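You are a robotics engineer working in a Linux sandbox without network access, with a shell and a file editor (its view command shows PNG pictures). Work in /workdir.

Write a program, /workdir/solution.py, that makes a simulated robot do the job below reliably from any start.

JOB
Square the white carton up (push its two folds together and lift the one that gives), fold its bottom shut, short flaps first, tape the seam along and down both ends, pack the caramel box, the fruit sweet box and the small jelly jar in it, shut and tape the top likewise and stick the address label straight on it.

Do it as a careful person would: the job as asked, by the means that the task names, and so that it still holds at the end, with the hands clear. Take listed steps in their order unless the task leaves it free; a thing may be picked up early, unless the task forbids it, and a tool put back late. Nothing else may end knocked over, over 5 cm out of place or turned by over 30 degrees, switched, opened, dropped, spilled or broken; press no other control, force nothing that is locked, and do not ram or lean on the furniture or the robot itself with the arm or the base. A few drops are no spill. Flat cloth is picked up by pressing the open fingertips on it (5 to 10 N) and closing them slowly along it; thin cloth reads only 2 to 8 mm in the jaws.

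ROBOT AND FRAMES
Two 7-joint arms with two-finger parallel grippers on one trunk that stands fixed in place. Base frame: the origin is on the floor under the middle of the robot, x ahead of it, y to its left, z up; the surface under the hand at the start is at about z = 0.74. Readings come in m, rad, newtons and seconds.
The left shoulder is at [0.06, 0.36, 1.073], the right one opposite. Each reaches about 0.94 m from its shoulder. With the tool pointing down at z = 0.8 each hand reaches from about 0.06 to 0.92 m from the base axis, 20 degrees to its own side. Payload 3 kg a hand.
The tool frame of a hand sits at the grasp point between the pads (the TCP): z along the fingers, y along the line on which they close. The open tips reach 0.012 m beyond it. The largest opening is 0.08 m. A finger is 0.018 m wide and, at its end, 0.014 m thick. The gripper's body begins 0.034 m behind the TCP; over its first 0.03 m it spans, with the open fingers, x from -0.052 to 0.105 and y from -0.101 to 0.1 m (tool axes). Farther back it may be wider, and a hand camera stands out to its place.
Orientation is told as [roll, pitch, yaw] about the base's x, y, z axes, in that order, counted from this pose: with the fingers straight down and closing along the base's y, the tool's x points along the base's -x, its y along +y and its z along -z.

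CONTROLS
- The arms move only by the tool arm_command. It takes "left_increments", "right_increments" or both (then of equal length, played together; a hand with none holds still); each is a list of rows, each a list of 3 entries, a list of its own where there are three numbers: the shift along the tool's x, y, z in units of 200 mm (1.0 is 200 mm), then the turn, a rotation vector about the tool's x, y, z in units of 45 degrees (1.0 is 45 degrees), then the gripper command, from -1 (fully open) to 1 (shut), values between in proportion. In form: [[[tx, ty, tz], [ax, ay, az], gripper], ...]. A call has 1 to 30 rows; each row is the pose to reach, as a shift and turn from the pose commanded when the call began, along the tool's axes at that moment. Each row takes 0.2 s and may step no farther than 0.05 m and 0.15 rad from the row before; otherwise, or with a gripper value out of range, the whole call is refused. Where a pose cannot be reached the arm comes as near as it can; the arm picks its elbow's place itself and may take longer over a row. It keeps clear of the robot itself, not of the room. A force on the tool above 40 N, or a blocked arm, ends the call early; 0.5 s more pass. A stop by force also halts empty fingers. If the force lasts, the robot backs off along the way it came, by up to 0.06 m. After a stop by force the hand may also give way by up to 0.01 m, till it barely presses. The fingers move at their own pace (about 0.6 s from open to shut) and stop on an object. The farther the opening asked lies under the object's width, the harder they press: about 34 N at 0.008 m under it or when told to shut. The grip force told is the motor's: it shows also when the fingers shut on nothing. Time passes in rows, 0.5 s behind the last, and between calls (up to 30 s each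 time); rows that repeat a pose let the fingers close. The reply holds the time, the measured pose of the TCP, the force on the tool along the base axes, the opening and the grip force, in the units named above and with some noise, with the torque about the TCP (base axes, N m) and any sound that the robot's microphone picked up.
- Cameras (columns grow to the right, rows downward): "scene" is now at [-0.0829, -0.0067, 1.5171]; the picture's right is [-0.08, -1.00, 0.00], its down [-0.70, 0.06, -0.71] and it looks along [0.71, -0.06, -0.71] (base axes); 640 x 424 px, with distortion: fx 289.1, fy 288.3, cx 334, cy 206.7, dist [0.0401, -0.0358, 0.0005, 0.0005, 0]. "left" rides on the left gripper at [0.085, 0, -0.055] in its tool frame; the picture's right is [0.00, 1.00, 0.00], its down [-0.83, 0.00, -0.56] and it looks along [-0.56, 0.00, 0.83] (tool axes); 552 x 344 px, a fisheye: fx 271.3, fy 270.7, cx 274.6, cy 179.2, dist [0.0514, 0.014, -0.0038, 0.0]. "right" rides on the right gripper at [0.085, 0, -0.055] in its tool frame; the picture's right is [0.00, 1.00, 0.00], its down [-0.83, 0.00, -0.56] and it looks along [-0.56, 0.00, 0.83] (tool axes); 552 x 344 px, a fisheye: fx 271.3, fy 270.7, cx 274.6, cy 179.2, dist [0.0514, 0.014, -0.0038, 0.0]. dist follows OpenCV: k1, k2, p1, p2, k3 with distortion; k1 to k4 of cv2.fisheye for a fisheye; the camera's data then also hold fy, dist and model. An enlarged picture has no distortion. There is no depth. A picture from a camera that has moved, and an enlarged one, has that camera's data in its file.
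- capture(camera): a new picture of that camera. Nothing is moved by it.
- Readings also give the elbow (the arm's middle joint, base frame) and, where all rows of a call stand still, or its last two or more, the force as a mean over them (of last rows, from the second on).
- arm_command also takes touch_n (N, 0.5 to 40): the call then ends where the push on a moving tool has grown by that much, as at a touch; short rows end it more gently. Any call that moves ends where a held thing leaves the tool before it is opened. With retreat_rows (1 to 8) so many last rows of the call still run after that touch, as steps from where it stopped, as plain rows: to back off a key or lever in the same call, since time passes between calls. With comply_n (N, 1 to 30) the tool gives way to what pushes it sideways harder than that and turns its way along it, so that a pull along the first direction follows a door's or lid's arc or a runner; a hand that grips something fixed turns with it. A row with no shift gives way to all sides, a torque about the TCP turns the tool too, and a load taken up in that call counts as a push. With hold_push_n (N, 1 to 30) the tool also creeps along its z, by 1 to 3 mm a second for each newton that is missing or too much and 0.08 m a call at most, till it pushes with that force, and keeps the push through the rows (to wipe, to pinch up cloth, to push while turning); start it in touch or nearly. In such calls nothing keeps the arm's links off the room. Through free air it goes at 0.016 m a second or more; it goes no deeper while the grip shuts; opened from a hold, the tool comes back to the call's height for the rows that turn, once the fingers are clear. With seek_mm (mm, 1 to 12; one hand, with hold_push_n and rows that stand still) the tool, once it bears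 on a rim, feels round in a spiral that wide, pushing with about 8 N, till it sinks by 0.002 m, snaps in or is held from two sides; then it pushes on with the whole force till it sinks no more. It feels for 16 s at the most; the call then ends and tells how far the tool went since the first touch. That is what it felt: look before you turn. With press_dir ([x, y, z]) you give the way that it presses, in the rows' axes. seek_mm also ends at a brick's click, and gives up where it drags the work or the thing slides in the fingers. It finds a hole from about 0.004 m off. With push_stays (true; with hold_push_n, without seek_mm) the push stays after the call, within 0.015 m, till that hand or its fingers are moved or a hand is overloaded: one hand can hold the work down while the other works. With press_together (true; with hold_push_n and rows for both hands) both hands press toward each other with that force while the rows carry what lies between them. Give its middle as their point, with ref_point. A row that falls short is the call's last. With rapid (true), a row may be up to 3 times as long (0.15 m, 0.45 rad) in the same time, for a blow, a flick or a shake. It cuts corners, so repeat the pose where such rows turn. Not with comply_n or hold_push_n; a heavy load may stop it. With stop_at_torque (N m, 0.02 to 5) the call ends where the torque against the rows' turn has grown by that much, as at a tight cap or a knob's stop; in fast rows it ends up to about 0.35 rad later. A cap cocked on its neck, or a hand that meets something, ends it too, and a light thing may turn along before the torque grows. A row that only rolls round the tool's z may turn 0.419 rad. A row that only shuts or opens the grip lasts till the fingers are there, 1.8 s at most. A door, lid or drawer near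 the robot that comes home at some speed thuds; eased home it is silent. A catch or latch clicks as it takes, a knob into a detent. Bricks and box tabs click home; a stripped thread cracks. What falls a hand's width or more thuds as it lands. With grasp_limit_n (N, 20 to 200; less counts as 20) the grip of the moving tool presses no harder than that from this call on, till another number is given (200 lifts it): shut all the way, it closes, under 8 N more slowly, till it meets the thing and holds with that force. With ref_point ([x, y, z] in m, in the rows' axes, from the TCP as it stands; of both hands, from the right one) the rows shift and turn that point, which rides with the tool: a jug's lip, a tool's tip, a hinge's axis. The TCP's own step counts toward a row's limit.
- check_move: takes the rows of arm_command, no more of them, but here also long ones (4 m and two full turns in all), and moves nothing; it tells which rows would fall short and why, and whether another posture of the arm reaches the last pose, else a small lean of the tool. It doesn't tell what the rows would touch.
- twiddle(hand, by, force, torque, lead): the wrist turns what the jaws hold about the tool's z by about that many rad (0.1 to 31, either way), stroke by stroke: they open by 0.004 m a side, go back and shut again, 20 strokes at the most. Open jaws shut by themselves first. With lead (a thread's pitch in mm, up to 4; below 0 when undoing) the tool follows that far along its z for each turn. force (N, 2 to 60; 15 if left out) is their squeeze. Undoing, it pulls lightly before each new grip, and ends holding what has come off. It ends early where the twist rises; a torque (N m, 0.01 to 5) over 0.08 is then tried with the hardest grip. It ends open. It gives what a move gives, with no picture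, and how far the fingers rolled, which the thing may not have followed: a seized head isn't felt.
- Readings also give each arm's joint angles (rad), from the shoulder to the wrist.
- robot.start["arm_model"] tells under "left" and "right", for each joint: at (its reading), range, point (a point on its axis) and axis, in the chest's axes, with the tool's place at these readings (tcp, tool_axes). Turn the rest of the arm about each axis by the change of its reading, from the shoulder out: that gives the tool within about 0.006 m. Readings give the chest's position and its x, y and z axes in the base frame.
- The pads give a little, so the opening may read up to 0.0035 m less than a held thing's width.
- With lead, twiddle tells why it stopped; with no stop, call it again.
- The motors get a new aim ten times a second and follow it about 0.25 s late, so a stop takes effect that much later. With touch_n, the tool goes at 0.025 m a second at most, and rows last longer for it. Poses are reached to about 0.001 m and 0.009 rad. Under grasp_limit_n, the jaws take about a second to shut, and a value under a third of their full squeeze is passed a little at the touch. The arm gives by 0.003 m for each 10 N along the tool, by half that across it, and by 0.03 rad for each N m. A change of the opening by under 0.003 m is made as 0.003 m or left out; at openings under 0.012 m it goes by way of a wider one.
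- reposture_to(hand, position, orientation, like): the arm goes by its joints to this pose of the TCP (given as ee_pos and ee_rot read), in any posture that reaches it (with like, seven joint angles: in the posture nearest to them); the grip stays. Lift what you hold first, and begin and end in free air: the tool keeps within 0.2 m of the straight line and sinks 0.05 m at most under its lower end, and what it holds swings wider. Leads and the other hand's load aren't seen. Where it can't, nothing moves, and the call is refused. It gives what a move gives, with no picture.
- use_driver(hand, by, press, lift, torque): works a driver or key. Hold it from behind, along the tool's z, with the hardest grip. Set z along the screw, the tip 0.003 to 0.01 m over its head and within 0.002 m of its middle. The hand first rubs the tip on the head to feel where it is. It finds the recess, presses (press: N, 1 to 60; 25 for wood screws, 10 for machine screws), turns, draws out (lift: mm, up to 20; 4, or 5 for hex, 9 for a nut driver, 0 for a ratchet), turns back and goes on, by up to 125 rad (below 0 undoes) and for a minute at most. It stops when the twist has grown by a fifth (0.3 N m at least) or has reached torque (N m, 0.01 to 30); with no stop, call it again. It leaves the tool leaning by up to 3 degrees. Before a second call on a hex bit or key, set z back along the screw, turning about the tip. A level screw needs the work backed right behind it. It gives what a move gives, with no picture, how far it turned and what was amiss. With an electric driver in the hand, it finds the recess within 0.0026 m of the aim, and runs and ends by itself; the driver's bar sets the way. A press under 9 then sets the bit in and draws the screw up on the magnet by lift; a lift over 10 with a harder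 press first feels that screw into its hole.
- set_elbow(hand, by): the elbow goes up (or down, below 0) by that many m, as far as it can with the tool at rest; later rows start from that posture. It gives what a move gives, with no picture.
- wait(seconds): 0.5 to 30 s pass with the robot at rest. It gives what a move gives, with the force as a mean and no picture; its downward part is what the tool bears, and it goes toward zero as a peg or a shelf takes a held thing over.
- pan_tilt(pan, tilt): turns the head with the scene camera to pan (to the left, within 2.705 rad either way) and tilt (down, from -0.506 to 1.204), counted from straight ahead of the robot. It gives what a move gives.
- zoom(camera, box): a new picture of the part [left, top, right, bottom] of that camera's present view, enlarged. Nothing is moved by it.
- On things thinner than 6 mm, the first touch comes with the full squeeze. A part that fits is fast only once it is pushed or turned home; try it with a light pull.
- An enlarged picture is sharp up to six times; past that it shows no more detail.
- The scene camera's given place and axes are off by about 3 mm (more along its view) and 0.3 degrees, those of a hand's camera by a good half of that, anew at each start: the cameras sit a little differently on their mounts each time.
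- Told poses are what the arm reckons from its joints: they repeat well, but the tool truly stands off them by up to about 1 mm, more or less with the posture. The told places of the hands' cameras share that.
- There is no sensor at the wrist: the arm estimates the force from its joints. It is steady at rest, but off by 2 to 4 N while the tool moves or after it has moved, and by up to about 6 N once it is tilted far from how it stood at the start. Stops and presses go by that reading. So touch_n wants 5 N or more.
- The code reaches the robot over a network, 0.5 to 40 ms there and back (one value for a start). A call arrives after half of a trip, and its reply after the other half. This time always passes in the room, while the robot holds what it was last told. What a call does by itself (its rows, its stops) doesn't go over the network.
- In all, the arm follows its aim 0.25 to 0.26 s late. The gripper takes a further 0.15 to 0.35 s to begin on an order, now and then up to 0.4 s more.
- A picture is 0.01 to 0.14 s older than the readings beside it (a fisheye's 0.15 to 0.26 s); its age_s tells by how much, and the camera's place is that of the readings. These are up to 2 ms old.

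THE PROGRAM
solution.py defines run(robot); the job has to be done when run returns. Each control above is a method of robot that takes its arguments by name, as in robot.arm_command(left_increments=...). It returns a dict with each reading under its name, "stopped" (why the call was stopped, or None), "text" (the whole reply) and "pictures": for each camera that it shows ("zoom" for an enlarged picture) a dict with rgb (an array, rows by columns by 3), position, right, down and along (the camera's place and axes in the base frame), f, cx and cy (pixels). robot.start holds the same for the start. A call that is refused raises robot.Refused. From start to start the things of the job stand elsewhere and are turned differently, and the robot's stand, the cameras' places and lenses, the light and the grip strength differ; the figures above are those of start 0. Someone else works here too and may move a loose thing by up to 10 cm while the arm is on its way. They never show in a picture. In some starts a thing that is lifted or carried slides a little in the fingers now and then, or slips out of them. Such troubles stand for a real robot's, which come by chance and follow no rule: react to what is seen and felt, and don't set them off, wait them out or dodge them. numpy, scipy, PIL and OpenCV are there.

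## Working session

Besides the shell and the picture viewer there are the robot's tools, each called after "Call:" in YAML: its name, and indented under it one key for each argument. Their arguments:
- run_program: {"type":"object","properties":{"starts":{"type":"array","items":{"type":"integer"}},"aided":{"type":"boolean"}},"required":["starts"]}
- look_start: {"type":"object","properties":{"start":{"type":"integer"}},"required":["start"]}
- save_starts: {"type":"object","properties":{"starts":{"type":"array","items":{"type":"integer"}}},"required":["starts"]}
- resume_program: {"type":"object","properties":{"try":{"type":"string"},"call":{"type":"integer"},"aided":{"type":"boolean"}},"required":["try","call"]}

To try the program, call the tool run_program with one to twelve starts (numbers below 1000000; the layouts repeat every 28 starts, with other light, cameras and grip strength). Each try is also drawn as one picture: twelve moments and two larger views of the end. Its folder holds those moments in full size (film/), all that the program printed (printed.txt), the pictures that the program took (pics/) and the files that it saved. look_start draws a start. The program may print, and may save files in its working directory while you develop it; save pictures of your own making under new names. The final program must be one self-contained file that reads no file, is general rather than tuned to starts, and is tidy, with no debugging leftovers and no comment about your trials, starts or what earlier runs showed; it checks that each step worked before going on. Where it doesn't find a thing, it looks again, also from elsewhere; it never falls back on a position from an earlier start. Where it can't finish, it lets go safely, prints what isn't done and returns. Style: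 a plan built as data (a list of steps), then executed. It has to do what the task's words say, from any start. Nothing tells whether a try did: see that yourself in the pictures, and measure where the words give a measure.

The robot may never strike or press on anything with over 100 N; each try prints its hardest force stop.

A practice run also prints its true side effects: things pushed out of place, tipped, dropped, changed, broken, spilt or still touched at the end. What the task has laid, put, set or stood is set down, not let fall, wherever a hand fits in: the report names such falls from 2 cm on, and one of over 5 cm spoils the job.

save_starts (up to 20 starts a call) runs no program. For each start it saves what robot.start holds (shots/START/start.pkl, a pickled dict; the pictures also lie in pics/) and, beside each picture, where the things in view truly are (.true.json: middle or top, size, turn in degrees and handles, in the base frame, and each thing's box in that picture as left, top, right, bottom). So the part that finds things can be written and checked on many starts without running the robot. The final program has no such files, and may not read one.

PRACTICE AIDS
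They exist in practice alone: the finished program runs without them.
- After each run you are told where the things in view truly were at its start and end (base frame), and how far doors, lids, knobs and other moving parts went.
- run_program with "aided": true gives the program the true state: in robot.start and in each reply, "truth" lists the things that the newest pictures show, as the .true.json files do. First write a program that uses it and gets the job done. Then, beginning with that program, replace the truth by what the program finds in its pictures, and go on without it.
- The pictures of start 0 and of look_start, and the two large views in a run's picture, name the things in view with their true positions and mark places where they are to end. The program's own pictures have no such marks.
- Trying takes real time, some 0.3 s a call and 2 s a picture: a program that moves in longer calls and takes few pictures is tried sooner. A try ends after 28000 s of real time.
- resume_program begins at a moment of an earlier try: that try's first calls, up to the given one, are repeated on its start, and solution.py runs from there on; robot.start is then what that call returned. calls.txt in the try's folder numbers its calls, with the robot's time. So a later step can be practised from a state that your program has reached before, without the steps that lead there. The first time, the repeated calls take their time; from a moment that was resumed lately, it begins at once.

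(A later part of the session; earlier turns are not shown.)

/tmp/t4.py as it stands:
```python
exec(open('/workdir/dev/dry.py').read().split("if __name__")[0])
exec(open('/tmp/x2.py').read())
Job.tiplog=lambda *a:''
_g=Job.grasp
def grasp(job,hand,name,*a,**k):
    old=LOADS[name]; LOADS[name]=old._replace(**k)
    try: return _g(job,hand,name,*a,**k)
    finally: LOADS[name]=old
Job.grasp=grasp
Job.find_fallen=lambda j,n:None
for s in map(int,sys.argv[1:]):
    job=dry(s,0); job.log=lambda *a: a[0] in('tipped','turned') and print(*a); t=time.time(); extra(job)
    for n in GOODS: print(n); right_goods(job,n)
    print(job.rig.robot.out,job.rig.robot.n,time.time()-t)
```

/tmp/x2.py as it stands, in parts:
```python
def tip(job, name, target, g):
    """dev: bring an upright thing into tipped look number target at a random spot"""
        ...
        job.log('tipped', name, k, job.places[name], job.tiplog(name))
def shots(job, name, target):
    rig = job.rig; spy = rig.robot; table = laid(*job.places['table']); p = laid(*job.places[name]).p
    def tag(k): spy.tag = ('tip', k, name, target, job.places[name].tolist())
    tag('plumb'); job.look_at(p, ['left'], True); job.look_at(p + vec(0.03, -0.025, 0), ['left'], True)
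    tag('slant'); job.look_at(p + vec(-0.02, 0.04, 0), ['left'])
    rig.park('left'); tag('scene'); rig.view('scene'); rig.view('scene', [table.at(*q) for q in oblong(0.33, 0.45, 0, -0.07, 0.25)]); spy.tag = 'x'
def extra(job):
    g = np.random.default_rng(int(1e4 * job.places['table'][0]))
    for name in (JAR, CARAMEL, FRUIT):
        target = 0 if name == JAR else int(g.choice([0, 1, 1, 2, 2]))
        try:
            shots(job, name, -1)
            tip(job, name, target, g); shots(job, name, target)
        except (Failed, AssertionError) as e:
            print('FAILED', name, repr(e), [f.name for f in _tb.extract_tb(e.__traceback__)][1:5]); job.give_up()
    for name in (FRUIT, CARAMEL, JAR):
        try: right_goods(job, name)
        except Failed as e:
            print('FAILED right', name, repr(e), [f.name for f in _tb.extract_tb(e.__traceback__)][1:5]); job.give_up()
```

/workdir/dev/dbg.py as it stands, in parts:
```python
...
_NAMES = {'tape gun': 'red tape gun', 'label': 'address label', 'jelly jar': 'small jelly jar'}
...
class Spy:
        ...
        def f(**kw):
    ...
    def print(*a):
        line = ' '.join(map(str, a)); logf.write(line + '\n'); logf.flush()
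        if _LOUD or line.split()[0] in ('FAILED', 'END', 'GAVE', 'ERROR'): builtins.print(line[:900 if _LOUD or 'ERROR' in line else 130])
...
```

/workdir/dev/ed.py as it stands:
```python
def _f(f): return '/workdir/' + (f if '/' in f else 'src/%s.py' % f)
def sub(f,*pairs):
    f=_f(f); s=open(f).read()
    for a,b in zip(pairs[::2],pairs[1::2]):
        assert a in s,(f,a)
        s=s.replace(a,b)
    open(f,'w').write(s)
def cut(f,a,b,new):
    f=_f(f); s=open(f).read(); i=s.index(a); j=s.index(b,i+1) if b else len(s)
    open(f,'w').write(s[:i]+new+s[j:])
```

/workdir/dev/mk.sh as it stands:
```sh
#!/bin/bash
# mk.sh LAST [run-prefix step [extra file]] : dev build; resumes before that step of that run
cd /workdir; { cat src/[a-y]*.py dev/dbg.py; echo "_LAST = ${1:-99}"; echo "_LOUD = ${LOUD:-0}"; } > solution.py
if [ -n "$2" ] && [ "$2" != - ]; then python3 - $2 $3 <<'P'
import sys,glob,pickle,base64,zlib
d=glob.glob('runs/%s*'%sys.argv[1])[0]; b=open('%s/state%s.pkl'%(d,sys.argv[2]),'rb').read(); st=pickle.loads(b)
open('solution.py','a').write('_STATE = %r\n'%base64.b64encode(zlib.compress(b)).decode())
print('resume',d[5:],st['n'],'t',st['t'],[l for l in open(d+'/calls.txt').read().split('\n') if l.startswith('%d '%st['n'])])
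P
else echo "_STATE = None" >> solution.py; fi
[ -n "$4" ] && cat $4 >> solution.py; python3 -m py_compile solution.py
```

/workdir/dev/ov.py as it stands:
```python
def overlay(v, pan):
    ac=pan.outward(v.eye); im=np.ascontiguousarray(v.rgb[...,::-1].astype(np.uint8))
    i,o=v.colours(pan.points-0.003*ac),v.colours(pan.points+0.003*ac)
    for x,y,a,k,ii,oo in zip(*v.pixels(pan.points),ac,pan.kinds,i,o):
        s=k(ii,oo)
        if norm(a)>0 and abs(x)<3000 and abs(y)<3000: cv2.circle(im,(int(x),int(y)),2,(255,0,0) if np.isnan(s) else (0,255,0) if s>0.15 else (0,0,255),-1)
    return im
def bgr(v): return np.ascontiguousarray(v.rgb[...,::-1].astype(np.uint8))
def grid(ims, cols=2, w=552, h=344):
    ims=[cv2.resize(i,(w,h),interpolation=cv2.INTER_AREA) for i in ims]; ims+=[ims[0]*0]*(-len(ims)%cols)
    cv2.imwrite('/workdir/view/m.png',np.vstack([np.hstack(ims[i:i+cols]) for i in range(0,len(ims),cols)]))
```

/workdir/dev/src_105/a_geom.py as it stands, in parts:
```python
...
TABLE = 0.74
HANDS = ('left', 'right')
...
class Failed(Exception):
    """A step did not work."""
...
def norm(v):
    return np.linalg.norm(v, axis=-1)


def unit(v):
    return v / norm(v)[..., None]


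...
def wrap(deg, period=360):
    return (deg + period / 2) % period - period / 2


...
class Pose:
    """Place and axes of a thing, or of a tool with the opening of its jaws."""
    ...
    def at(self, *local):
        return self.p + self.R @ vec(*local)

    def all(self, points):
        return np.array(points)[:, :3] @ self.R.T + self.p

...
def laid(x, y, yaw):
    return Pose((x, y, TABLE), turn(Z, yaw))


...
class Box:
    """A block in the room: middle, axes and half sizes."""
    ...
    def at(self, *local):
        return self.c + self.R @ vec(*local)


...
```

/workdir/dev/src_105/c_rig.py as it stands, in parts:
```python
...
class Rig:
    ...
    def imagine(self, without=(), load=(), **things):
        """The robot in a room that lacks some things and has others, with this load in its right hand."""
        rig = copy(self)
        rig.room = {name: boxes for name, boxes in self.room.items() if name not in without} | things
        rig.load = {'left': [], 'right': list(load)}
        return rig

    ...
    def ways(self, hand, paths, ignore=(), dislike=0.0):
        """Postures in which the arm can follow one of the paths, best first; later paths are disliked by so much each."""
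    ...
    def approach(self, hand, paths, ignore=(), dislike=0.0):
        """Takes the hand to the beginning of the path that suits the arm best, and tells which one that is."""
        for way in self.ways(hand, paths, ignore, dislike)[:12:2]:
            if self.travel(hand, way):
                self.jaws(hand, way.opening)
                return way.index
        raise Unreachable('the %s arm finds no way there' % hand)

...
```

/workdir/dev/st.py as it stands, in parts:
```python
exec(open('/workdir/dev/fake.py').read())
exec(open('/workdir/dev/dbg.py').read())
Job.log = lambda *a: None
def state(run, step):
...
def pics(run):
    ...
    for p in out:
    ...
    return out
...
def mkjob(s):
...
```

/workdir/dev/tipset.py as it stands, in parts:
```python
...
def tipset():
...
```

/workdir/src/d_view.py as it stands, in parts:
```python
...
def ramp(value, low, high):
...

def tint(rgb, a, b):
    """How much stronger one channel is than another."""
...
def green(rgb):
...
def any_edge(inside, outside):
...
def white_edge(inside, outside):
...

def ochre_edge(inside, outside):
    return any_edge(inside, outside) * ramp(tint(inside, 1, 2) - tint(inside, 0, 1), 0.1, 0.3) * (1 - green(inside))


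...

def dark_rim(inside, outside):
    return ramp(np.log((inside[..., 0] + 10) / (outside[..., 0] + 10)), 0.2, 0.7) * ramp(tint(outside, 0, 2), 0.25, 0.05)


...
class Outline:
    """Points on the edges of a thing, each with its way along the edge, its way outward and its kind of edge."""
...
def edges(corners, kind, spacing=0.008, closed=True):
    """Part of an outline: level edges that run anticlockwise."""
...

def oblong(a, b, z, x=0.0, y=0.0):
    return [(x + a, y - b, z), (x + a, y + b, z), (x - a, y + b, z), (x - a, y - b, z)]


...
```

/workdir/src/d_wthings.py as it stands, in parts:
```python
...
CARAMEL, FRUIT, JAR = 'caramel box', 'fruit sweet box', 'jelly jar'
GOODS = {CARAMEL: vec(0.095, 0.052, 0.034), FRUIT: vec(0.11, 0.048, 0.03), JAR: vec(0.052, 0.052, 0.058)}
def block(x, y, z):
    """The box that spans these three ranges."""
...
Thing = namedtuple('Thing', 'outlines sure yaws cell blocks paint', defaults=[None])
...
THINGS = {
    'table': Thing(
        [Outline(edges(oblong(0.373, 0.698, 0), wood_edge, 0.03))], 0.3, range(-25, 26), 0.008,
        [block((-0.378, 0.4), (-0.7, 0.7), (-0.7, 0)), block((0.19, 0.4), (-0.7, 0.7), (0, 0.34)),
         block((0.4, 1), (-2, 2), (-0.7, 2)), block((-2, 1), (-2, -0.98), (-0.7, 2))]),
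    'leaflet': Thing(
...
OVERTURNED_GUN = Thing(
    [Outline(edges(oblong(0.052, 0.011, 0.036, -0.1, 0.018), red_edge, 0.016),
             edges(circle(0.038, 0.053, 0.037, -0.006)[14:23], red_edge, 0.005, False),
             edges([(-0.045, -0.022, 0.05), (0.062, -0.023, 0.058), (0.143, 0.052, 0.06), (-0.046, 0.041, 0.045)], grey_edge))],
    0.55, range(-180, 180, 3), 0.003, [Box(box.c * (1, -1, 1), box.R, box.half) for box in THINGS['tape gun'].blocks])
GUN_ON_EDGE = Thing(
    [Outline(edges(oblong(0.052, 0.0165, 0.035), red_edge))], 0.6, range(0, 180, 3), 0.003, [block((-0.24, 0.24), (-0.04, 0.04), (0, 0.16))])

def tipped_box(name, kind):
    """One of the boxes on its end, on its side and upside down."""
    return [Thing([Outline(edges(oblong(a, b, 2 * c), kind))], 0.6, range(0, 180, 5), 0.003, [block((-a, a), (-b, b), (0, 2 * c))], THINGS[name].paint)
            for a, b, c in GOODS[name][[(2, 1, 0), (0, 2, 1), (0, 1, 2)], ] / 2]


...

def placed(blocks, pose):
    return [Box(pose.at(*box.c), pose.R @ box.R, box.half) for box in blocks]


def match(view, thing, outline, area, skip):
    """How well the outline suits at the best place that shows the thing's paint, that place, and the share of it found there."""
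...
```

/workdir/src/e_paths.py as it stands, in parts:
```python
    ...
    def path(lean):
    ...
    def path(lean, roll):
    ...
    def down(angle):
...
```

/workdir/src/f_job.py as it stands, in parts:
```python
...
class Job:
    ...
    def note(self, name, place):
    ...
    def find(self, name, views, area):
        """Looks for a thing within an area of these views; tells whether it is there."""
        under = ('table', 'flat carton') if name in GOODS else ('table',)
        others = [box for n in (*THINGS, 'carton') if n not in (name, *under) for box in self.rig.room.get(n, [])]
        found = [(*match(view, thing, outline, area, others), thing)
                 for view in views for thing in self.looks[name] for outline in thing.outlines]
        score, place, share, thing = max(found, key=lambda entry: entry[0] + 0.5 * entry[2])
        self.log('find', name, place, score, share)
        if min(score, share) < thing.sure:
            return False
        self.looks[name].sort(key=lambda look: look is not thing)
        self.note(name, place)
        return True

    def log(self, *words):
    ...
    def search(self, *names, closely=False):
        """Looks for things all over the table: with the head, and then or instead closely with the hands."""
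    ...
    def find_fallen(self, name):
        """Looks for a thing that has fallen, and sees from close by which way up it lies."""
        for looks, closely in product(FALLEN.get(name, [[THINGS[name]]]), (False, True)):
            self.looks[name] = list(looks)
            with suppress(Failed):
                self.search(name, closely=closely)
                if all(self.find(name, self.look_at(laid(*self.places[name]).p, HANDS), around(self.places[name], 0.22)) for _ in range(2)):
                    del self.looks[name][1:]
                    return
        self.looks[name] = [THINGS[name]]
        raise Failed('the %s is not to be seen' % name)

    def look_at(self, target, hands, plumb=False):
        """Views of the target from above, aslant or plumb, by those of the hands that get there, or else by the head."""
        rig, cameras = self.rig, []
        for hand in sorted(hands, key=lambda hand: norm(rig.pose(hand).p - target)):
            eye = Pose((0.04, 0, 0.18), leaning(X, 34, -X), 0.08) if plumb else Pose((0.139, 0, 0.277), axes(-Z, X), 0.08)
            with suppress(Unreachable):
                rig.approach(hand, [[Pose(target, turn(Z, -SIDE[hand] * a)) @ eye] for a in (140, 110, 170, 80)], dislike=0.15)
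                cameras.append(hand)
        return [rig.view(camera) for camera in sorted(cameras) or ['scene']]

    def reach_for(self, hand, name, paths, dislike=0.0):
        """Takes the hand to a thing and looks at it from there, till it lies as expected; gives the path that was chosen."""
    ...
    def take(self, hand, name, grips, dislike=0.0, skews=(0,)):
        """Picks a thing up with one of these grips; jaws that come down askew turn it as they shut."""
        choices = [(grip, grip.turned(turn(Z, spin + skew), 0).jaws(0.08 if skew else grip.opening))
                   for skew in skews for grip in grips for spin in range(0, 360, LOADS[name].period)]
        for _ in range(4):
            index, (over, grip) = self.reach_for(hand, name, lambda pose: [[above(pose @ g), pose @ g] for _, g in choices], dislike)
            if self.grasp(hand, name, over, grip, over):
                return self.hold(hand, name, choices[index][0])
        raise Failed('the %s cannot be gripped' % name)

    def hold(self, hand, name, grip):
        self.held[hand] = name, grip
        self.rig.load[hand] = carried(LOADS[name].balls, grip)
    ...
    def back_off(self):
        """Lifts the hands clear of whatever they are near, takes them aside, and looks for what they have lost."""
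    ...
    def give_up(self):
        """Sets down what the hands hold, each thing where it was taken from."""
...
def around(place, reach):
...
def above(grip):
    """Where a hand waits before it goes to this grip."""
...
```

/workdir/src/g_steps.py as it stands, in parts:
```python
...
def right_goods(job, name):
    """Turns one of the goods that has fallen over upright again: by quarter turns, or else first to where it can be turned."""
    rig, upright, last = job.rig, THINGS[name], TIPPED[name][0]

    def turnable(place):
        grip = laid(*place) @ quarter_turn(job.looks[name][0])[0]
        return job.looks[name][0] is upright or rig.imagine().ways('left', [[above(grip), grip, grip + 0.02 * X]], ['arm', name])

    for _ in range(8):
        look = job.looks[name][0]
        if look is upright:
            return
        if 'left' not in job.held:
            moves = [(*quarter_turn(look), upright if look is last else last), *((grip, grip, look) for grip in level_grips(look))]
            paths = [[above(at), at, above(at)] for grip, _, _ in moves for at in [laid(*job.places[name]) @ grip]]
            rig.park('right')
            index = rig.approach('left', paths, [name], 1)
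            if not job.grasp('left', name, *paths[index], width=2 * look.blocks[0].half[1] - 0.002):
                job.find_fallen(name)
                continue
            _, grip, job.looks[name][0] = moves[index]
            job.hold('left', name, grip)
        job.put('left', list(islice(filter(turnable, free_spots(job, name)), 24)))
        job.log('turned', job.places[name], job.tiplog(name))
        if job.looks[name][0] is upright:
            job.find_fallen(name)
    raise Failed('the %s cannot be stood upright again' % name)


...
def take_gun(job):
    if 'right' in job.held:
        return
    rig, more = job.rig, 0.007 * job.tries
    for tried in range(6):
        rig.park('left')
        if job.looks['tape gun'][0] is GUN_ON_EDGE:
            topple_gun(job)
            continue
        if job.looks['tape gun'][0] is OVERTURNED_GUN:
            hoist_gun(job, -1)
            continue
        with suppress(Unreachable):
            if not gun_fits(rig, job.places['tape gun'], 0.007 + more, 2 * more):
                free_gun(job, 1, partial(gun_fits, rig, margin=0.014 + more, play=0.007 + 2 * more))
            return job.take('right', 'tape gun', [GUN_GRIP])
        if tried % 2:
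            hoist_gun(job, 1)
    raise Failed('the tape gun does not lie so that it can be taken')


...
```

View /workdir/view/m.png

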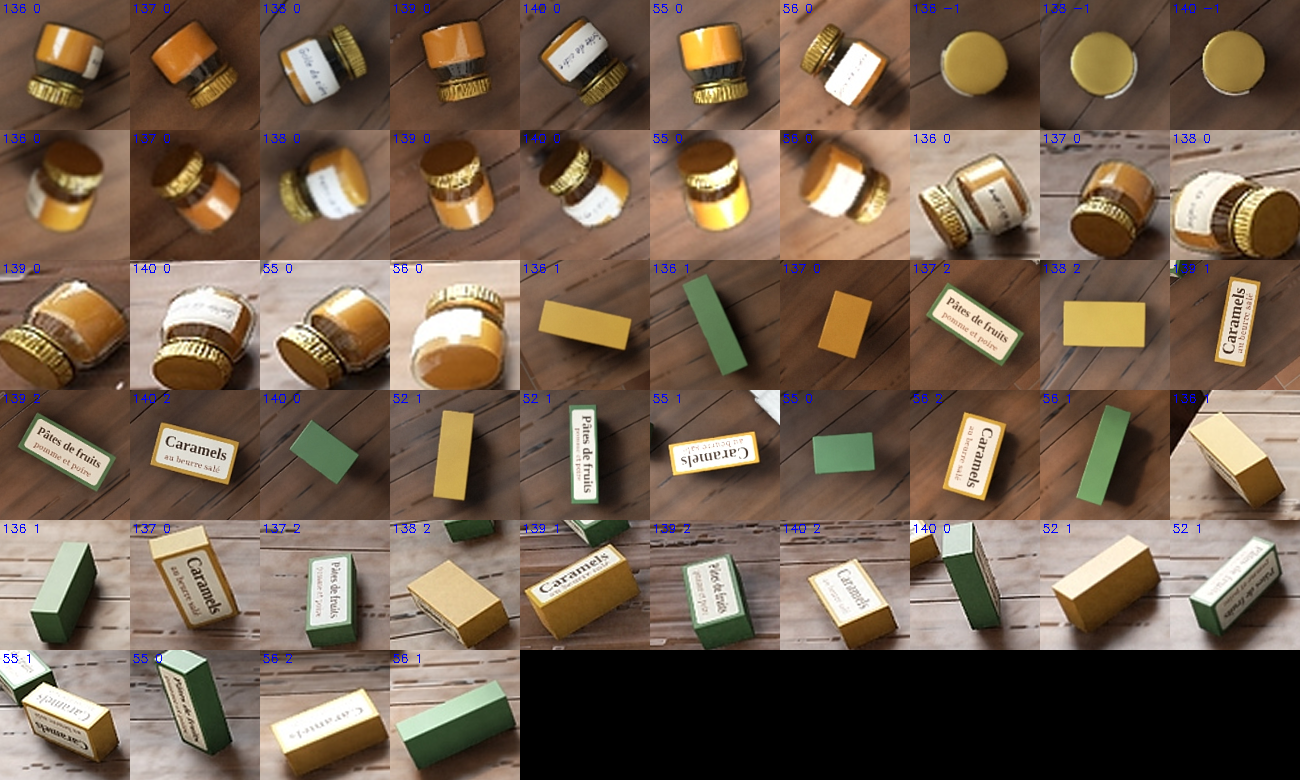

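```bash
cd /workdir && export OMP_NUM_THREADS=1 && python3 - <<'E'
exec(open('/workdir/dev/ed.py').read())
cut('d_view','def ochre_edge','def dark_rim','''def ochre_face(inside, _):
    return ramp(tint(inside, 1, 2) - tint(inside, 0, 1), 0.1, 0.3) * (1 - green(inside))


def green_face(inside, _):
    return ramp(tint(inside, 1, 0), 0, 0.1)


def jar_face(inside, outside):
    return np.maximum(ochre_face(inside, outside), white_edge(inside, outside) * ramp(inside[..., 0], 120, 160))


def face_edge(kind, inside, outside):
    return any_edge(inside, outside) * kind(inside, outside)


''')
sub('d_view','''def oblong(''','''def face(corners, kind):
    """Part of an outline: points within a face, where no edge is looked for."""
    points, along, out, kinds = edges(corners, kind)
    return points, along, 0 * out, kinds


def oblong(''')
cut('d_wthings','def tipped_box','def placed','''def tipped_box(name, kind, rim):
    """One of the boxes on its end, on its side, which may bear a label, and upside down."""
    def look(a, b, c, *label):
        plain = Outline(edges(oblong(a, b, 2 * c), partial(face_edge, kind)), face(oblong(0.7 * a, 0.5 * b, 2 * c), kind))
        return THINGS[name]._replace(outlines=[plain, *label], sure=0.6, blocks=[block((-a, a), (-b, b), (0, 2 * c))])

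    a, b, c = GOODS[name] / 2
    return [look(c, b, a), look(a, c, b, Outline(edges(oblong(a - 0.006, c - 0.003, 2 * b), rim))), look(a, b, c)]


TIPPED = {CARAMEL: tipped_box(CARAMEL, ochre_face, yellow_rim), FRUIT: tipped_box(FRUIT, green_face, green_rim),
          JAR: [Thing([Outline(*(edges(oblong(a, b, 0.04, x), partial(face_edge, jar_face), 0.005)
                                 for a, b, x in ((0.015, 0.0225, -0.012), (0.006, 0.02, 0.023))))],
                      0.5, range(0, 360, 6), 0.002, [block((-0.029, 0.029), (-0.026, 0.026), (0, 0.052))], ochre)]}

# How a thing may lie after a fall, the likelier ways first.
FALLEN = {'tape gun': [[THINGS['tape gun'], OVERTURNED_GUN], [GUN_ON_EDGE]], **{name: [[THINGS[name], *TIPPED[name]]] for name in GOODS}}


''')
sub('f_job',"FALLEN.get(name, [[THINGS[name]]])","FALLEN[name]","self.look_at(laid(*self.places[name]).p, HANDS), around(self.places[name], 0.22)) for _ in range(2)):","self.look_at(laid(*self.places[name]).p, HANDS, name in GOODS), around(self.places[name], 0.22))\n                       for _ in range(2)):",
"Pose((0.04, 0, 0.18)","Pose((0.04, 0, 0.225)",
"""                cameras.append(hand)
""","""                cameras.append(hand)
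                if plumb:
                    break
""")
sub('g_steps',"index = rig.approach('left', paths, [name], 1)","index = rig.approach('left', paths, [name], 2)",
"""        return job.looks[name][0] is upright or rig.imagine().ways('left', [[above(grip), grip, grip + 0.02 * X]], ['arm', name])
""","""        return job.looks[name][0] is upright or any(
            way.cost < 1.5 for way in rig.imagine().ways('left', [[above(grip), grip, grip + 0.02 * X]], ['arm', name]))
""")
E
cat > dev/b_tip.py <<'E'
exec(open('/workdir/dev/tipset.py').read())
name={'c':CARAMEL,'f':FRUIT,'j':JAR}[sys.argv[1]]
for k in sys.argv[2:]:
  o=[]
  for p in tipset():
    if p['name']!=name or p['k']!=k: continue
    job=state('106_start'+p['run']+'/../106_start'+p['run'],1)
    for n in GOODS:
        t=p['T'][_NAMES.get(n,n)]; job.note(n,(*t['centre'][:2],t['yaw']))
        if t.get('tilt',0)>20: job.rig.room[n]=[Box(t['centre'],np.eye(3),(0.04,0.04,t['centre'][2]-TABLE))]
    table=laid(*job.places['table']); area=Box(table.at(-0.1,0,0),table.R,(0.28,0.68,0)) if k=='scene' else around(p['place'],0.22)
    others=[b for n in THINGS if n not in (name,'table','flat carton') for b in job.rig.room.get(n,[])]
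    R=[max((match(p['view'],th,ol,area,others) for ol in th.outlines),key=lambda e:e[0]+e[2]/2) for th in FALLEN[name][0]]
    v=[r[0]+r[2]/2 for r in R]; b=int(np.argmax(v)); s,pl,sh=R[b]; e=1000*norm((pl-p['place'])[:2]); a=wrap(pl[2]-p['place'][2],360 if name==JAR else 180)*(name!=JAR or b>0)
    ok=min(s,sh)>=FALLEN[name][0][b].sure and (e<80 if k!='plumb' else e<6 and abs(a)<6 and b==p['look']+1)
    o.append('%s%s:%d>%d %.2f/%.2f m%.2f e%.0f,%.0f'%('' if ok else '!!',p['run'],p['look'],b-1,s,sh,v[b]-sorted(v)[-2],e,a))
    if ok and min(s,sh)>0.75 and (k!='plumb' or v[b]-sorted(v)[-2]>0.2): o.pop()
  print(name,k,' | '.join(o),flush=True)
E
(python3 dev/b_tip.py j plumb scene slant > /tmp/o1 2>&1 &  python3 dev/b_tip.py c plumb > /tmp/o2 2>&1;  python3 dev/b_tip.py f plumb >> /tmp/o2 2>&1; wait); cat /tmp/o1 /tmp/o2
```

```text
jelly jar plumb 136:0>0 0.93/0.90 m0.18 e1,1 | 136:0>0 0.93/0.80 m0.10 e3,0 | 55:0>0 0.95/0.92 m0.19 e2,-0 | 55:0>0 0.92/0.90 m0.06 e3,1 | 56:0>0 0.92/0.94 m0.15 e2,-2 | 56:0>0 0.94/0.82 m0.07 e2,-1
jelly jar scene 136:0>0 0.57/0.78 m0.01 e4,-3 | 136:0>0 0.73/0.88 m0.07 e25,-3 | !!137:0>-1 0.77/0.58 m0.06 e225,-0 | 140:0>-1 0.80/0.71 m0.04 e23,0
jelly jar slant !!136:0>-1 0.82/0.67 m0.05 e25,-0 | 137:0>0 0.74/0.58 m0.21 e13,12 | 56:0>-1 0.95/0.71 m0.06 e20,-0
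caramel box plumb !!140:2>-1 1.00/1.00 m0.40 e2,-0 | !!140:2>-1 1.00/1.00 m0.40 e3,-0 | !!56:2>-1 0.99/1.00 m0.37 e2,0 | !!56:2>-1 0.98/1.00 m0.33 e2,-0
fruit sweet box plumb !!137:2>-1 0.99/1.00 m0.44 e1,-0 | !!137:2>-1 1.00/1.00 m0.69 e2,0 | !!139:2>-1 0.99/1.00 m0.40 e4,1 | !!139:2>-1 0.95/1.00 m0.38 e4,1
```

```bash
cd /workdir && export OMP_NUM_THREADS=1 && sed 's/    if ok and min.*/    o[-1]+=str([(float(round(r[0],2)),float(round(r[2],2))) for r in R]).replace(" ","")/' dev/b_tip.py > /tmp/b2.py; (python3 /tmp/b2.py j plumb | tr '|' '\n' | awk '{print $1,$NF}' | sed 's/ e[^[]*/ /' | tr '\n' ' ' > /tmp/o1 2>&1; python3 dev/b_tip.py f scene slant >> /tmp/o1 2>&1 ) &  python3 dev/b_tip.py c scene slant > /tmp/o2 2>&1; wait; cat /tmp/o1 /tmp/o2
```

```text
jelly [(1.0,0.96),(0.5099999904632568,0.38)] 136:-1>-1 [(1.0,0.96),(0.5099999904632568,0.4)] 136:0>0 [(0.8500000238418579,0.71),(0.9300000071525574,0.9)] 136:0>0 [(0.8999999761581421,0.67),(0.9300000071525574,0.8)] 137:-1>-1 [(1.0,0.96),(0.4399999976158142,0.32)] 137:-1>-1 [(1.0,0.92),(0.46000000834465027,0.38)] 137:0>0 [(0.5199999809265137,0.46),(0.9100000262260437,0.92)] 137:0>0 [(0.6899999976158142,0.5),(0.8899999856948853,0.88)] 138:-1>-1 [(1.0,0.88),(0.49000000953674316,0.34)] 138:-1>-1 [(1.0,0.96),(0.46000000834465027,0.38)] 138:0>0 [(0.5899999737739563,0.83),(0.9700000286102295,0.96)] 138:0>0 [(0.7799999713897705,0.75),(0.949999988079071,0.94)] 139:-1>-1 [(1.0,1.0),(0.46000000834465027,0.36)] 139:-1>-1 [(1.0,1.0),(0.47999998927116394,0.42)] 139:0>0 [(0.6100000143051147,0.42),(0.8899999856948853,0.9)] 139:0>0 [(0.7099999785423279,0.46),(0.8399999737739563,0.88)] 140:-1>-1 [(1.0,1.0),(0.46000000834465027,0.4)] 140:-1>-1 [(1.0,1.0),(0.47999998927116394,0.34)] 140:0>0 [(0.6899999976158142,0.67),(0.9300000071525574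,0.88)] 140:0>0 [(0.7699999809265137,0.75),(0.9800000190734863,0.98)] 52:-1>-1 [(1.0,0.96),(0.49000000953674316,0.38)] 52:-1>-1 [(1.0,1.0),(0.5400000214576721,0.4)] 55:-1>-1 [(1.0,1.0),(0.46000000834465027,0.36)] 55:-1>-1 [(1.0,0.92),(0.5400000214576721,0.36)] 55:0>0 [(0.8199999928474426,0.79),(0.949999988079071,0.92)] 55:0>0 [(0.9100000262260437,0.79),(0.9200000166893005,0.9)] 56:-1>-1 [(1.0,1.0),(0.47999998927116394,0.36)] 56:-1>-1 [(0.9900000095367432,1.0),(0.47999998927116394,0.42)] 56:0>0 [(0.9200000166893005,0.62),(0.9200000166893005,0.94)] 56:0>0 [(0.9399999976158142,0.67),(0.9399999976158142,0.82)] fruit sweet box scene 136:-1>-1 0.63/0.72 m0.10 e5,1 | !!136:-1>0 0.78/0.60 m0.00 e130,-6 | !!136:1>0 0.82/0.70 m0.10 e134,-57 | !!136:1>1 0.85/0.58 m0.08 e45,-5 | 137:2>-1 0.58/0.71 m0.05 e7,1 | !!138:-1>0 0.91/0.85 m0.46 e183,-4 | !!139:-1>0 0.90/0.80 m0.33 e170,8 | !!139:2>0 0.91/0.80 m0.33 e180,-7 | 140:-1>-1 0.55/0.80 m0.18 e7,1 | 140:-1>-1 0.70/0.88 m0.25 e10,-1 | 52:-1>-1 0.79/0.68 m0.05 e8,1 | 52:1>-1 0.51/0.53 m0.00 e26,-0 | !!52:1>0 0.68/0.40 m0.02 e120,-53 | 56:-1>-1 0.67/0.78 m0.22 e4,3 | 56:-1>-1 0.88/0.74 m0.39 e6,1
fruit sweet box slant 
caramel box scene !!136:1>0 0.86/0.75 m0.21 e438,57 | !!136:1>0 0.93/0.85 m0.38 e119,79 | !!137:-1>0 0.91/0.85 m0.01 e431,-10 | !!137:0>0 0.90/0.65 m0.40 e262,89 | !!138:-1>0 0.93/0.60 m0.14 e473,-61 | !!138:-1>0 0.92/0.80 m0.19 e478,-81 | !!138:2>0 0.93/0.75 m0.47 e346,-86 | !!138:2>0 0.92/0.65 m0.35 e348,-88 | !!139:-1>0 0.91/0.60 m0.30 e461,79 | !!139:-1>0 0.97/0.90 m0.03 e125,0 | 140:2>-1 0.75/0.97 m0.15 e7,-1 | !!55:1>0 0.91/0.55 m0.40 e438,62 | !!55:1>0 0.79/0.40 m0.11 e118,59
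caramel box slant !!55:1>1 0.87/0.46 m0.20 e8,1
```

```bash
cd /workdir && export OMP_NUM_THREADS=1 && python3 - <<'E'
exec(open('/workdir/dev/ed.py').read())
sub('d_wthings',"**{name: [[THINGS[name], *TIPPED[name]]] for name in GOODS}}","\n          **{name: [[look] for look in (THINGS[name], *TIPPED[name][::-1])] for name in GOODS}}","[GUN_ON_EDGE]], \n","[GUN_ON_EDGE]],\n"," sure=0.6, blocks"," blocks")
sub('f_job',"""                self.search(name, closely=closely)
                if all(""","""                self.search(name, closely=closely)
                if name in GOODS:
                    self.looks[name] = sum(FALLEN[name], [])
                if all(""",
"key=lambda entry: entry[0] + 0.5 * entry[2])","key=lambda entry: entry[0] + 0.5 * entry[2] - entry[3].sure)",
"""                return self.hold(hand, name, choices[index][0])
""","""                return self.hold(hand, name, choices[index][0])
            self.find_fallen(name)
            if self.looks[name][0] is not THINGS[name]:
                raise Failed('the %s has fallen over' % name)
""")
sub('g_steps',"""    for _ in range(8):
        look = job""","""    if job.tries and 'left' not in job.held:
        job.find_fallen(name)
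    for _ in range(8):
        look = job""",
"""    rig, more = job.rig, 0.007 * job.tries
""","""    rig, more = job.rig, 0.007 * job.tries
    if 'tape gun' not in rig.room:
        job.find_fallen('tape gun')
""")
E
cat > /tmp/t5.py <<'E'
exec(open('/workdir/dev/st.py').read())
import os
n=0
for run in sorted(os.listdir('/workdir/runs')):
    if run<'078' or not os.path.exists('/workdir/runs/%s/pics.pkl'%run): continue
    txt=open('/workdir/runs/%s/log.txt'%run).read()
    if 'right arm was stopped' not in txt and 'hanging' not in txt: continue
    o=[]; seen=[]
    for p in pics(run):
        t=p['T'].get('red tape gun')
        if not t or p['cam']=='scene' or t['centre'][2]>0.776: continue
        v=p['view']; c=np.array(t['centre']); d=v.eye-c
        if abs(d[2]-0.303)>0.01 or abs(norm(d[:2])-0.224)>0.04 or v.R[2]@unit(-d)<0.98: continue
        key=(p['cam'],round(c[0],1),round(c[1],1))
        if key in seen or len(seen)>2: continue
        seen.append(key)
        R=[match(v,th,th.outlines[0],around(c,0.22),[]) for th in FALLEN['tape gun'][0]]
        o.append('%s%d:%+.2f'%(p['cam'][0],t.get('tilt',0),R[0][0]+R[0][2]/2-R[1][0]-R[1][2]/2))
    if o: print(run,*o)
E
python3 /tmp/t5.py
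```

```text
084_start34 r176:-0.34 l0:+0.61 r0:+0.26
089_start77 l0:+0.44 r0:+0.73
093_start98 r174:-0.58 l0:+0.54 r0:+0.26
097_start84 r176:-0.34 l0:+0.41
098_start103 r176:-0.48
102_start101 r0:+0.55
104_start118 r0:+0.40
105_start128 l0:-0.31 r0:+0.26 l0:+0.67
```

```bash
cd /workdir && export OMP_NUM_THREADS=1 && python3 - <<'E'
s=open('/tmp/x2.py').read()
s=s[:s.index('def shots')]+'''def extra(job):
    g = np.random.default_rng(int(1e4 * job.places['table'][0])); job.tries = 0
    for name in (JAR, (CARAMEL, FRUIT)[g.integers(2)]):
        target = 0 if name == JAR else int(g.choice([0, 1, 1, 1]))
        try:
            tip(job, name, target, g)
            job.find_fallen(name); print('LOOK', name, target, [l is job.looks[name][0] for l in TIPPED[name]])
            right_goods(job, name)
        except (Failed, AssertionError) as e:
            print('FAILED', name, repr(e), [f.name for f in _tb.extract_tb(e.__traceback__)][1:5]); job.back_off()
            with suppress(Failed): right_goods(job, name)
            job.give_up()
'''
open('/tmp/x2.py','w').write(s)
E
python3 /tmp/t4.py 14 | tail -3; dev/mk.sh 2 - 0 /tmp/x2.py
```

```text
fruit sweet box
jelly jar
[] 98 7.050384998321533
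```

Call:
run_program:
  starts: [98,130,141,142,143]
  aided: true

```text
start 98: the program ran to its end; ended at 601 s after 315 calls; force stops 0; side effects: none; picture: runs/107_start98/film.png
truly, at the start (base frame, m): white carton middle [0.634, 0.044, 0.742], turned -96.0 degrees; caramel box middle [0.557, 0.226, 0.757], turned 168.0 degrees; white carton inside top [0.587, 0.049, 0.828], turned -96.0 degrees; fruit sweet box middle [0.656, 0.379, 0.755], turned -126.0 degrees; small jelly jar middle [0.831, 0.191, 0.769], turned -71.0 degrees; address label middle [0.503, -0.45, 0.815], turned -96.0 degrees; white carton back wall middle [0.617, -0.125, 0.752], turned to 178.0 degrees (shut 90.0, open 0.0); white carton back bottom flap middle [0.521, -0.115, 0.752], turned to 0.0 degrees (shut 90.0, open 0.0); white carton back top flap middle [0.713, -0.135, 0.752], turned to 0.0 degrees (shut 90.0, open 0.0); red tape gun middle [0.629, -0.332, 0.769], turned -6.0 degrees; white carton front bottom flap middle [0.538, 0.054, 0.742], turned to 0.0 degrees (shut 90.0, open 0.0); white carton left wall middle [0.638, 0.079, 0.749], turned to 2.0 degrees (shut 90.0, open 0.0); white carton front top flap middle [0.73, 0.034, 0.742], turned to 0.0 degrees (shut 90.0, open 0.0); white carton left bottom flap middle [0.546, 0.088, 0.749], turned to 0.0 degrees (shut 90.0, open 0.0); white carton left top flap middle [0.73, 0.069, 0.749], turned to 0.0 degrees (shut 90.0, open 0.0); label feeder middle [0.529, -0.453, 0.777], turned -96.0 degrees
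truly, at the end (base frame, m): white carton middle [0.634, 0.044, 0.742], turned -96.0 degrees; caramel box middle [0.577, 0.602, 0.757], turned 175.0 degrees; white carton inside top [0.587, 0.049, 0.828], turned -96.0 degrees; fruit sweet box middle [0.732, 0.304, 0.755], turned -89.0 degrees; small jelly jar middle [0.583, 0.402, 0.769], turned -31.0 degrees; address label middle [0.503, -0.45, 0.815], turned -96.0 degrees; white carton left wall middle [0.638, 0.079, 0.749], turned to 2.0 degrees (shut 90.0, open 0.0); white carton left top flap middle [0.73, 0.069, 0.749], turned to 0.0 degrees (shut 90.0, open 0.0); white carton left bottom flap middle [0.546, 0.088, 0.749], turned to 0.0 degrees (shut 90.0, open 0.0); white carton front top flap middle [0.73, 0.034, 0.742], turned to 0.0 degrees (shut 90.0, open 0.0); white carton front bottom flap middle [0.538, 0.054, 0.742], turned to 0.0 degrees (shut 90.0, open 0.0); label feeder middle [0.529, -0.453, 0.777], turned -96.0 degrees
truly, parts that move: white carton back wall turns from 90 (shut) to 0 (open) degrees: 178 at the start, 178 to 178 on the way, 178 at the end; white carton back bottom flap turns from 90 (shut) to 0 (open) degrees: 0 at the start, 0 to 0 on the way, 0 at the end; white carton back top flap turns from 90 (shut) to 0 (open) degrees: 0 at the start, 0 to 0 on the way, 0 at the end; white carton front bottom flap turns from 90 (shut) to 0 (open) degrees: 0 at the start, 0 to 0 on the way, 0 at the end; white carton left wall turns from 90 (shut) to 0 (open) degrees: 2 at the start, 2 to 2 on the way, 2 at the end; white carton front top flap turns from 90 (shut) to 0 (open) degrees: 0 at the start, 0 to 0 on the way, 0 at the end; white carton left bottom flap turns from 90 (shut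) to 0 (open) degrees: 0 at the start, 0 to 0 on the way, 0 at the end; white carton left top flap turns from 90 (shut) to 0 (open) degrees: 0 at the start, 0 to 0 on the way, 0 at the end
END #315 real 680

start 130: the program ran to its end; ended at 500 s after 263 calls; force stops 0; side effects: none; picture: runs/107_start130/film.png
truly, at the start (base frame, m): caramel box middle [0.697, 0.353, 0.757], turned -118.0 degrees; white carton inside top [0.689, 0.139, 0.828], turned -96.0 degrees; fruit sweet box middle [0.896, 0.425, 0.755], turned 118.0 degrees; small jelly jar middle [0.893, 0.278, 0.769], turned -84.0 degrees; address label middle [0.577, -0.408, 0.815], turned -92.0 degrees; white carton back bottom flap middle [0.622, -0.025, 0.752], turned to 0.0 degrees (shut 90.0, open 0.0); white carton right bottom flap middle [0.623, -0.06, 0.745], turned to -0.0 degrees (shut 90.0, open 0.0); white carton back wall middle [0.718, -0.035, 0.752], turned to 178.0 degrees (shut 90.0, open 0.0); white carton front bottom flap middle [0.64, 0.144, 0.742], turned to 0.0 degrees (shut 90.0, open 0.0); white carton left bottom flap middle [0.648, 0.179, 0.749], turned to 0.0 degrees (shut 90.0, open 0.0); red tape gun middle [0.728, -0.261, 0.769], turned -11.0 degrees; white carton back top flap middle [0.814, -0.045, 0.752], turned to 0.0 degrees (shut 90.0, open 0.0); white carton left wall middle [0.74, 0.169, 0.749], turned to 2.0 degrees (shut 90.0, open 0.0); label feeder middle [0.603, -0.409, 0.777], turned -92.0 degrees
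truly, at the end (base frame, m): white carton middle [0.736, 0.134, 0.742], turned -96.0 degrees; caramel box middle [0.922, 0.402, 0.766], turned -167.0 degrees; white carton inside top [0.689, 0.139, 0.828], turned -96.0 degrees; fruit sweet box middle [0.665, 0.565, 0.755], turned 175.0 degrees; small jelly jar middle [0.683, 0.422, 0.769], turned -82.0 degrees; address label middle [0.577, -0.408, 0.815], turned -92.0 degrees
truly, parts that move: white carton back bottom flap turns from 90 (shut) to 0 (open) degrees: 0 at the start, 0 to 0 on the way, 0 at the end; white carton right bottom flap turns from 90 (shut) to 0 (open) degrees: -0 at the start, -0 to -0 on the way, -0 at the end; white carton back wall turns from 90 (shut) to 0 (open) degrees: 178 at the start, 178 to 178 on the way, 178 at the end; white carton front bottom flap turns from 90 (shut) to 0 (open) degrees: 0 at the start, 0 to 0 on the way, 0 at the end; white carton left bottom flap turns from 90 (shut) to 0 (open) degrees: 0 at the start, 0 to 0 on the way, 0 at the end; white carton back top flap turns from 90 (shut) to 0 (open) degrees: 0 at the start, 0 to 0 on the way, 0 at the end; white carton left wall turns from 90 (shut) to 0 (open) degrees: 2 at the start, 2 to 2 on the way, 2 at the end; white carton left top flap turns from 90 (shut) to 0 (open) degrees: 0 at the start, 0 to 0 on the way, 0 at the end
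FAILED 2 #32 the left arm was stopped on its way ['shift_goods', 'put', 'approach']
FAILED caramel box Unreachable('the left arm finds no way there') ['right_goods', 'put', 'approach']
END #263 real 603

start 141: the program ran to its end; ended at 542 s after 280 calls; force stops 0; side effects: gift caramels was dropped, not set down; caramel box was let fall 6 cm into its place; picture: runs/107_start141/film.png
truly, at the start (base frame, m): white carton middle [0.642, 0.184, 0.742], turned -78.0 degrees; caramel box middle [0.806, 0.354, 0.757], turned -178.0 degrees; white carton inside top [0.596, 0.174, 0.828], turned -78.0 degrees; fruit sweet box middle [0.692, 0.449, 0.755], turned 82.0 degrees; small jelly jar middle [0.496, 0.469, 0.769], turned 136.0 degrees; address label middle [0.671, -0.326, 0.815], turned -78.0 degrees; white carton back bottom flap middle [0.584, -0.002, 0.752], turned to 0.0 degrees (shut 90.0, open 0.0); white carton left bottom flap middle [0.544, 0.199, 0.749], turned to 0.0 degrees (shut 90.0, open 0.0); white carton left wall middle [0.635, 0.218, 0.749], turned to 2.0 degrees (shut 90.0, open 0.0); white carton front bottom flap middle [0.548, 0.164, 0.742], turned to 0.0 degrees (shut 90.0, open 0.0); white carton left top flap middle [0.725, 0.238, 0.749], turned to 0.0 degrees (shut 90.0, open 0.0); white carton back wall middle [0.678, 0.018, 0.752], turned to 178.0 degrees (shut 90.0, open 0.0); white carton front top flap middle [0.736, 0.204, 0.742], turned to 0.0 degrees (shut 90.0, open 0.0)
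truly, at the end (base frame, m): white carton middle [0.642, 0.184, 0.742], turned -78.0 degrees; caramel box middle [0.675, 0.554, 0.757], turned 135.0 degrees; white carton inside top [0.596, 0.174, 0.828], turned -78.0 degrees; fruit sweet box middle [0.525, 0.726, 0.755], turned 102.0 degrees; small jelly jar middle [0.537, 0.441, 0.769], turned 124.0 degrees; address label middle [0.671, -0.326, 0.815], turned -78.0 degrees; cider bottle middle [1.009, 0.688, 0.895], turned -77.0 degrees; white carton left top flap middle [0.725, 0.238, 0.749], turned to 0.0 degrees (shut 90.0, open 0.0); cider bottle middle [1.042, 0.603, 0.895], turned -86.0 degrees; white carton left wall middle [0.635, 0.218, 0.749], turned to 2.0 degrees (shut 90.0, open 0.0); cider bottle middle [1.002, 0.789, 0.895], turned -68.0 degrees; white carton front top flap middle [0.736, 0.204, 0.742], turned to 0.0 degrees (shut 90.0, open 0.0); white carton left bottom flap middle [0.544, 0.199, 0.749], turned to 0.0 degrees (shut 90.0, open 0.0)
truly, parts that move: white carton back bottom flap turns from 90 (shut) to 0 (open) degrees: 0 at the start, 0 to 0 on the way, 0 at the end; white carton left bottom flap turns from 90 (shut) to 0 (open) degrees: 0 at the start, 0 to 0 on the way, 0 at the end; white carton left wall turns from 90 (shut) to 0 (open) degrees: 2 at the start, 2 to 2 on the way, 2 at the end; white carton front bottom flap turns from 90 (shut) to 0 (open) degrees: 0 at the start, 0 to 0 on the way, 0 at the end; white carton left top flap turns from 90 (shut) to 0 (open) degrees: 0 at the start, 0 to 0 on the way, 0 at the end; white carton back wall turns from 90 (shut) to 0 (open) degrees: 178 at the start, 178 to 178 on the way, 178 at the end; white carton front top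 flap turns from 90 (shut) to 0 (open) degrees: 0 at the start, 0 to 0 on the way, 0 at the end; white carton back top flap turns from 90 (shut) to 0 (open) degrees: 0 at the start, 0 to 0 on the way, 0 at the end
END #279 real 611

start 142: the program ran to its end; ended at 895 s after 470 calls; force stops 0; side effects: none; picture: runs/107_start142/film.png
truly, at the start (base frame, m): white carton middle [0.657, 0.235, 0.742], turned -85.0 degrees; caramel box middle [0.496, 0.497, 0.757], turned 99.0 degrees; white carton inside top [0.61, 0.231, 0.828], turned -85.0 degrees; fruit sweet box middle [0.597, 0.531, 0.755], turned -155.0 degrees; small jelly jar middle [0.59, 0.412, 0.769], turned -170.0 degrees; address label middle [0.622, -0.275, 0.815], turned -85.0 degrees; white carton back wall middle [0.672, 0.066, 0.752], turned to 178.0 degrees (shut 90.0, open 0.0); white carton right bottom flap middle [0.583, 0.023, 0.745], turned to -0.0 degrees (shut 90.0, open 0.0); white carton back bottom flap middle [0.576, 0.057, 0.752], turned to 0.0 degrees (shut 90.0, open 0.0); red tape gun middle [0.724, -0.135, 0.769], turned 5.0 degrees; white carton back top flap middle [0.768, 0.074, 0.752], turned to 0.0 degrees (shut 90.0, open 0.0); label feeder middle [0.648, -0.273, 0.777], turned -85.0 degrees; white carton front bottom flap middle [0.561, 0.227, 0.742], turned to 0.0 degrees (shut 90.0, open 0.0); white carton left wall middle [0.654, 0.27, 0.749], turned to 2.0 degrees (shut 90.0, open 0.0); white carton left bottom flap middle [0.562, 0.262, 0.749], turned to 0.0 degrees (shut 90.0, open 0.0); white carton front top flap middle [0.753, 0.244, 0.742], turned to 0.0 degrees (shut 90.0, open 0.0)
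truly, at the end (base frame, m): white carton middle [0.657, 0.235, 0.742], turned -85.0 degrees; caramel box middle [0.496, 0.787, 0.757], turned -176.0 degrees; white carton inside top [0.61, 0.231, 0.828], turned -85.0 degrees; fruit sweet box middle [0.704, 0.521, 0.755], turned -90.0 degrees; small jelly jar middle [0.545, 0.508, 0.769], turned -100.0 degrees; address label middle [0.622, -0.275, 0.815], turned -85.0 degrees
truly, parts that move: white carton back wall turns from 90 (shut) to 0 (open) degrees: 178 at the start, 178 to 178 on the way, 178 at the end; white carton right bottom flap turns from 90 (shut) to 0 (open) degrees: -0 at the start, -0 to -0 on the way, -0 at the end; white carton back bottom flap turns from 90 (shut) to 0 (open) degrees: 0 at the start, 0 to 0 on the way, 0 at the end; white carton back top flap turns from 90 (shut) to 0 (open) degrees: 0 at the start, 0 to 0 on the way, 0 at the end; white carton front bottom flap turns from 90 (shut) to 0 (open) degrees: 0 at the start, 0 to 0 on the way, 0 at the end; white carton left wall turns from 90 (shut) to 0 (open) degrees: 2 at the start, 2 to 2 on the way, 2 at the end; white carton left bottom flap turns from 90 (shut) to 0 (open) degrees: 0 at the start, 0 to 0 on the way, 0 at the end; white carton front top flap turns from 90 (shut) to 0 (open) degrees: 0 at the start, 0 to 0 on the way, 0 at the end
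FAILED fruit sweet box Failed('the left arm was stopped on its way') ['right_goods', 'put', 'approach', 'travel']
END #470 real 937

start 143: the program ran to its end; ended at 457 s after 241 calls; force stops 0; side effects: none; picture: runs/107_start143/film.png
truly, at the start (base frame, m): white carton middle [0.6, 0.179, 0.742], turned -81.0 degrees; caramel box middle [0.472, 0.465, 0.757], turned 175.0 degrees; white carton inside top [0.554, 0.172, 0.828], turned -81.0 degrees; fruit sweet box middle [0.702, 0.372, 0.755], turned -1.0 degrees; small jelly jar middle [0.694, 0.499, 0.769], turned 16.0 degrees; address label middle [0.601, -0.332, 0.815], turned -81.0 degrees; white carton back wall middle [0.627, 0.011, 0.752], turned to 178.0 degrees (shut 90.0, open 0.0); white carton back top flap middle [0.722, 0.027, 0.752], turned to 0.0 degrees (shut 90.0, open 0.0); white carton back bottom flap middle [0.532, -0.004, 0.752], turned to 0.0 degrees (shut 90.0, open 0.0); white carton right bottom flap middle [0.541, -0.038, 0.745], turned to -0.0 degrees (shut 90.0, open 0.0); red tape gun middle [0.693, -0.185, 0.769], turned 9.0 degrees; white carton front top flap middle [0.695, 0.194, 0.742], turned to 0.0 degrees (shut 90.0, open 0.0); white carton left wall middle [0.595, 0.214, 0.749], turned to 2.0 degrees (shut 90.0, open 0.0); white carton front bottom flap middle [0.505, 0.164, 0.742], turned to 0.0 degrees (shut 90.0, open 0.0); white carton left top flap middle [0.686, 0.228, 0.749], turned to 0.0 degrees (shut 90.0, open 0.0); white carton left bottom flap middle [0.503, 0.199, 0.749], turned to 0.0 degrees (shut 90.0, open 0.0)
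truly, at the end (base frame, m): white carton middle [0.6, 0.179, 0.742], turned -81.0 degrees; caramel box middle [0.39, 0.71, 0.757], turned -170.0 degrees; white carton inside top [0.554, 0.172, 0.828], turned -81.0 degrees; fruit sweet box middle [0.696, 0.477, 0.755], turned -89.0 degrees; small jelly jar middle [0.539, 0.449, 0.769], turned -142.0 degrees; address label middle [0.601, -0.332, 0.815], turned -81.0 degrees; white carton left top flap middle [0.686, 0.228, 0.749], turned to 0.0 degrees (shut 90.0, open 0.0); white carton left wall middle [0.595, 0.214, 0.749], turned to 2.0 degrees (shut 90.0, open 0.0); white carton front top flap middle [0.695, 0.194, 0.742], turned to 0.0 degrees (shut 90.0, open 0.0); cider bottle middle [1.022, 0.576, 0.895], turned -89.0 degrees; cider bottle middle [0.993, 0.663, 0.895], turned -80.0 degrees; white carton left bottom flap middle [0.503, 0.199, 0.749], turned to 0.0 degrees (shut 90.0, open 0.0); white carton front bottom flap middle [0.505, 0.164, 0.742], turned to 0.0 degrees (shut 90.0, open 0.0); cider bottle middle [0.992, 0.764, 0.895], turned -71.0 degrees
truly, parts that move: white carton back wall turns from 90 (shut) to 0 (open) degrees: 178 at the start, 178 to 178 on the way, 178 at the end; white carton back top flap turns from 90 (shut) to 0 (open) degrees: 0 at the start, 0 to 0 on the way, 0 at the end; white carton back bottom flap turns from 90 (shut) to 0 (open) degrees: 0 at the start, 0 to 0 on the way, 0 at the end; white carton right bottom flap turns from 90 (shut) to 0 (open) degrees: -0 at the start, -0 to -0 on the way, -0 at the end; white carton front top flap turns from 90 (shut) to 0 (open) degrees: 0 at the start, 0 to 0 on the way, 0 at the end; white carton left wall turns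 from 90 (shut) to 0 (open) degrees: 2 at the start, 2 to 2 on the way, 2 at the end; white carton front bottom flap turns from 90 (shut) to 0 (open) degrees: 0 at the start, 0 to 0 on the way, 0 at the end; white carton left top flap turns from 90 (shut) to 0 (open) degrees: 0 at the start, 0 to 0 on the way, 0 at the end
END #241 real 536
```

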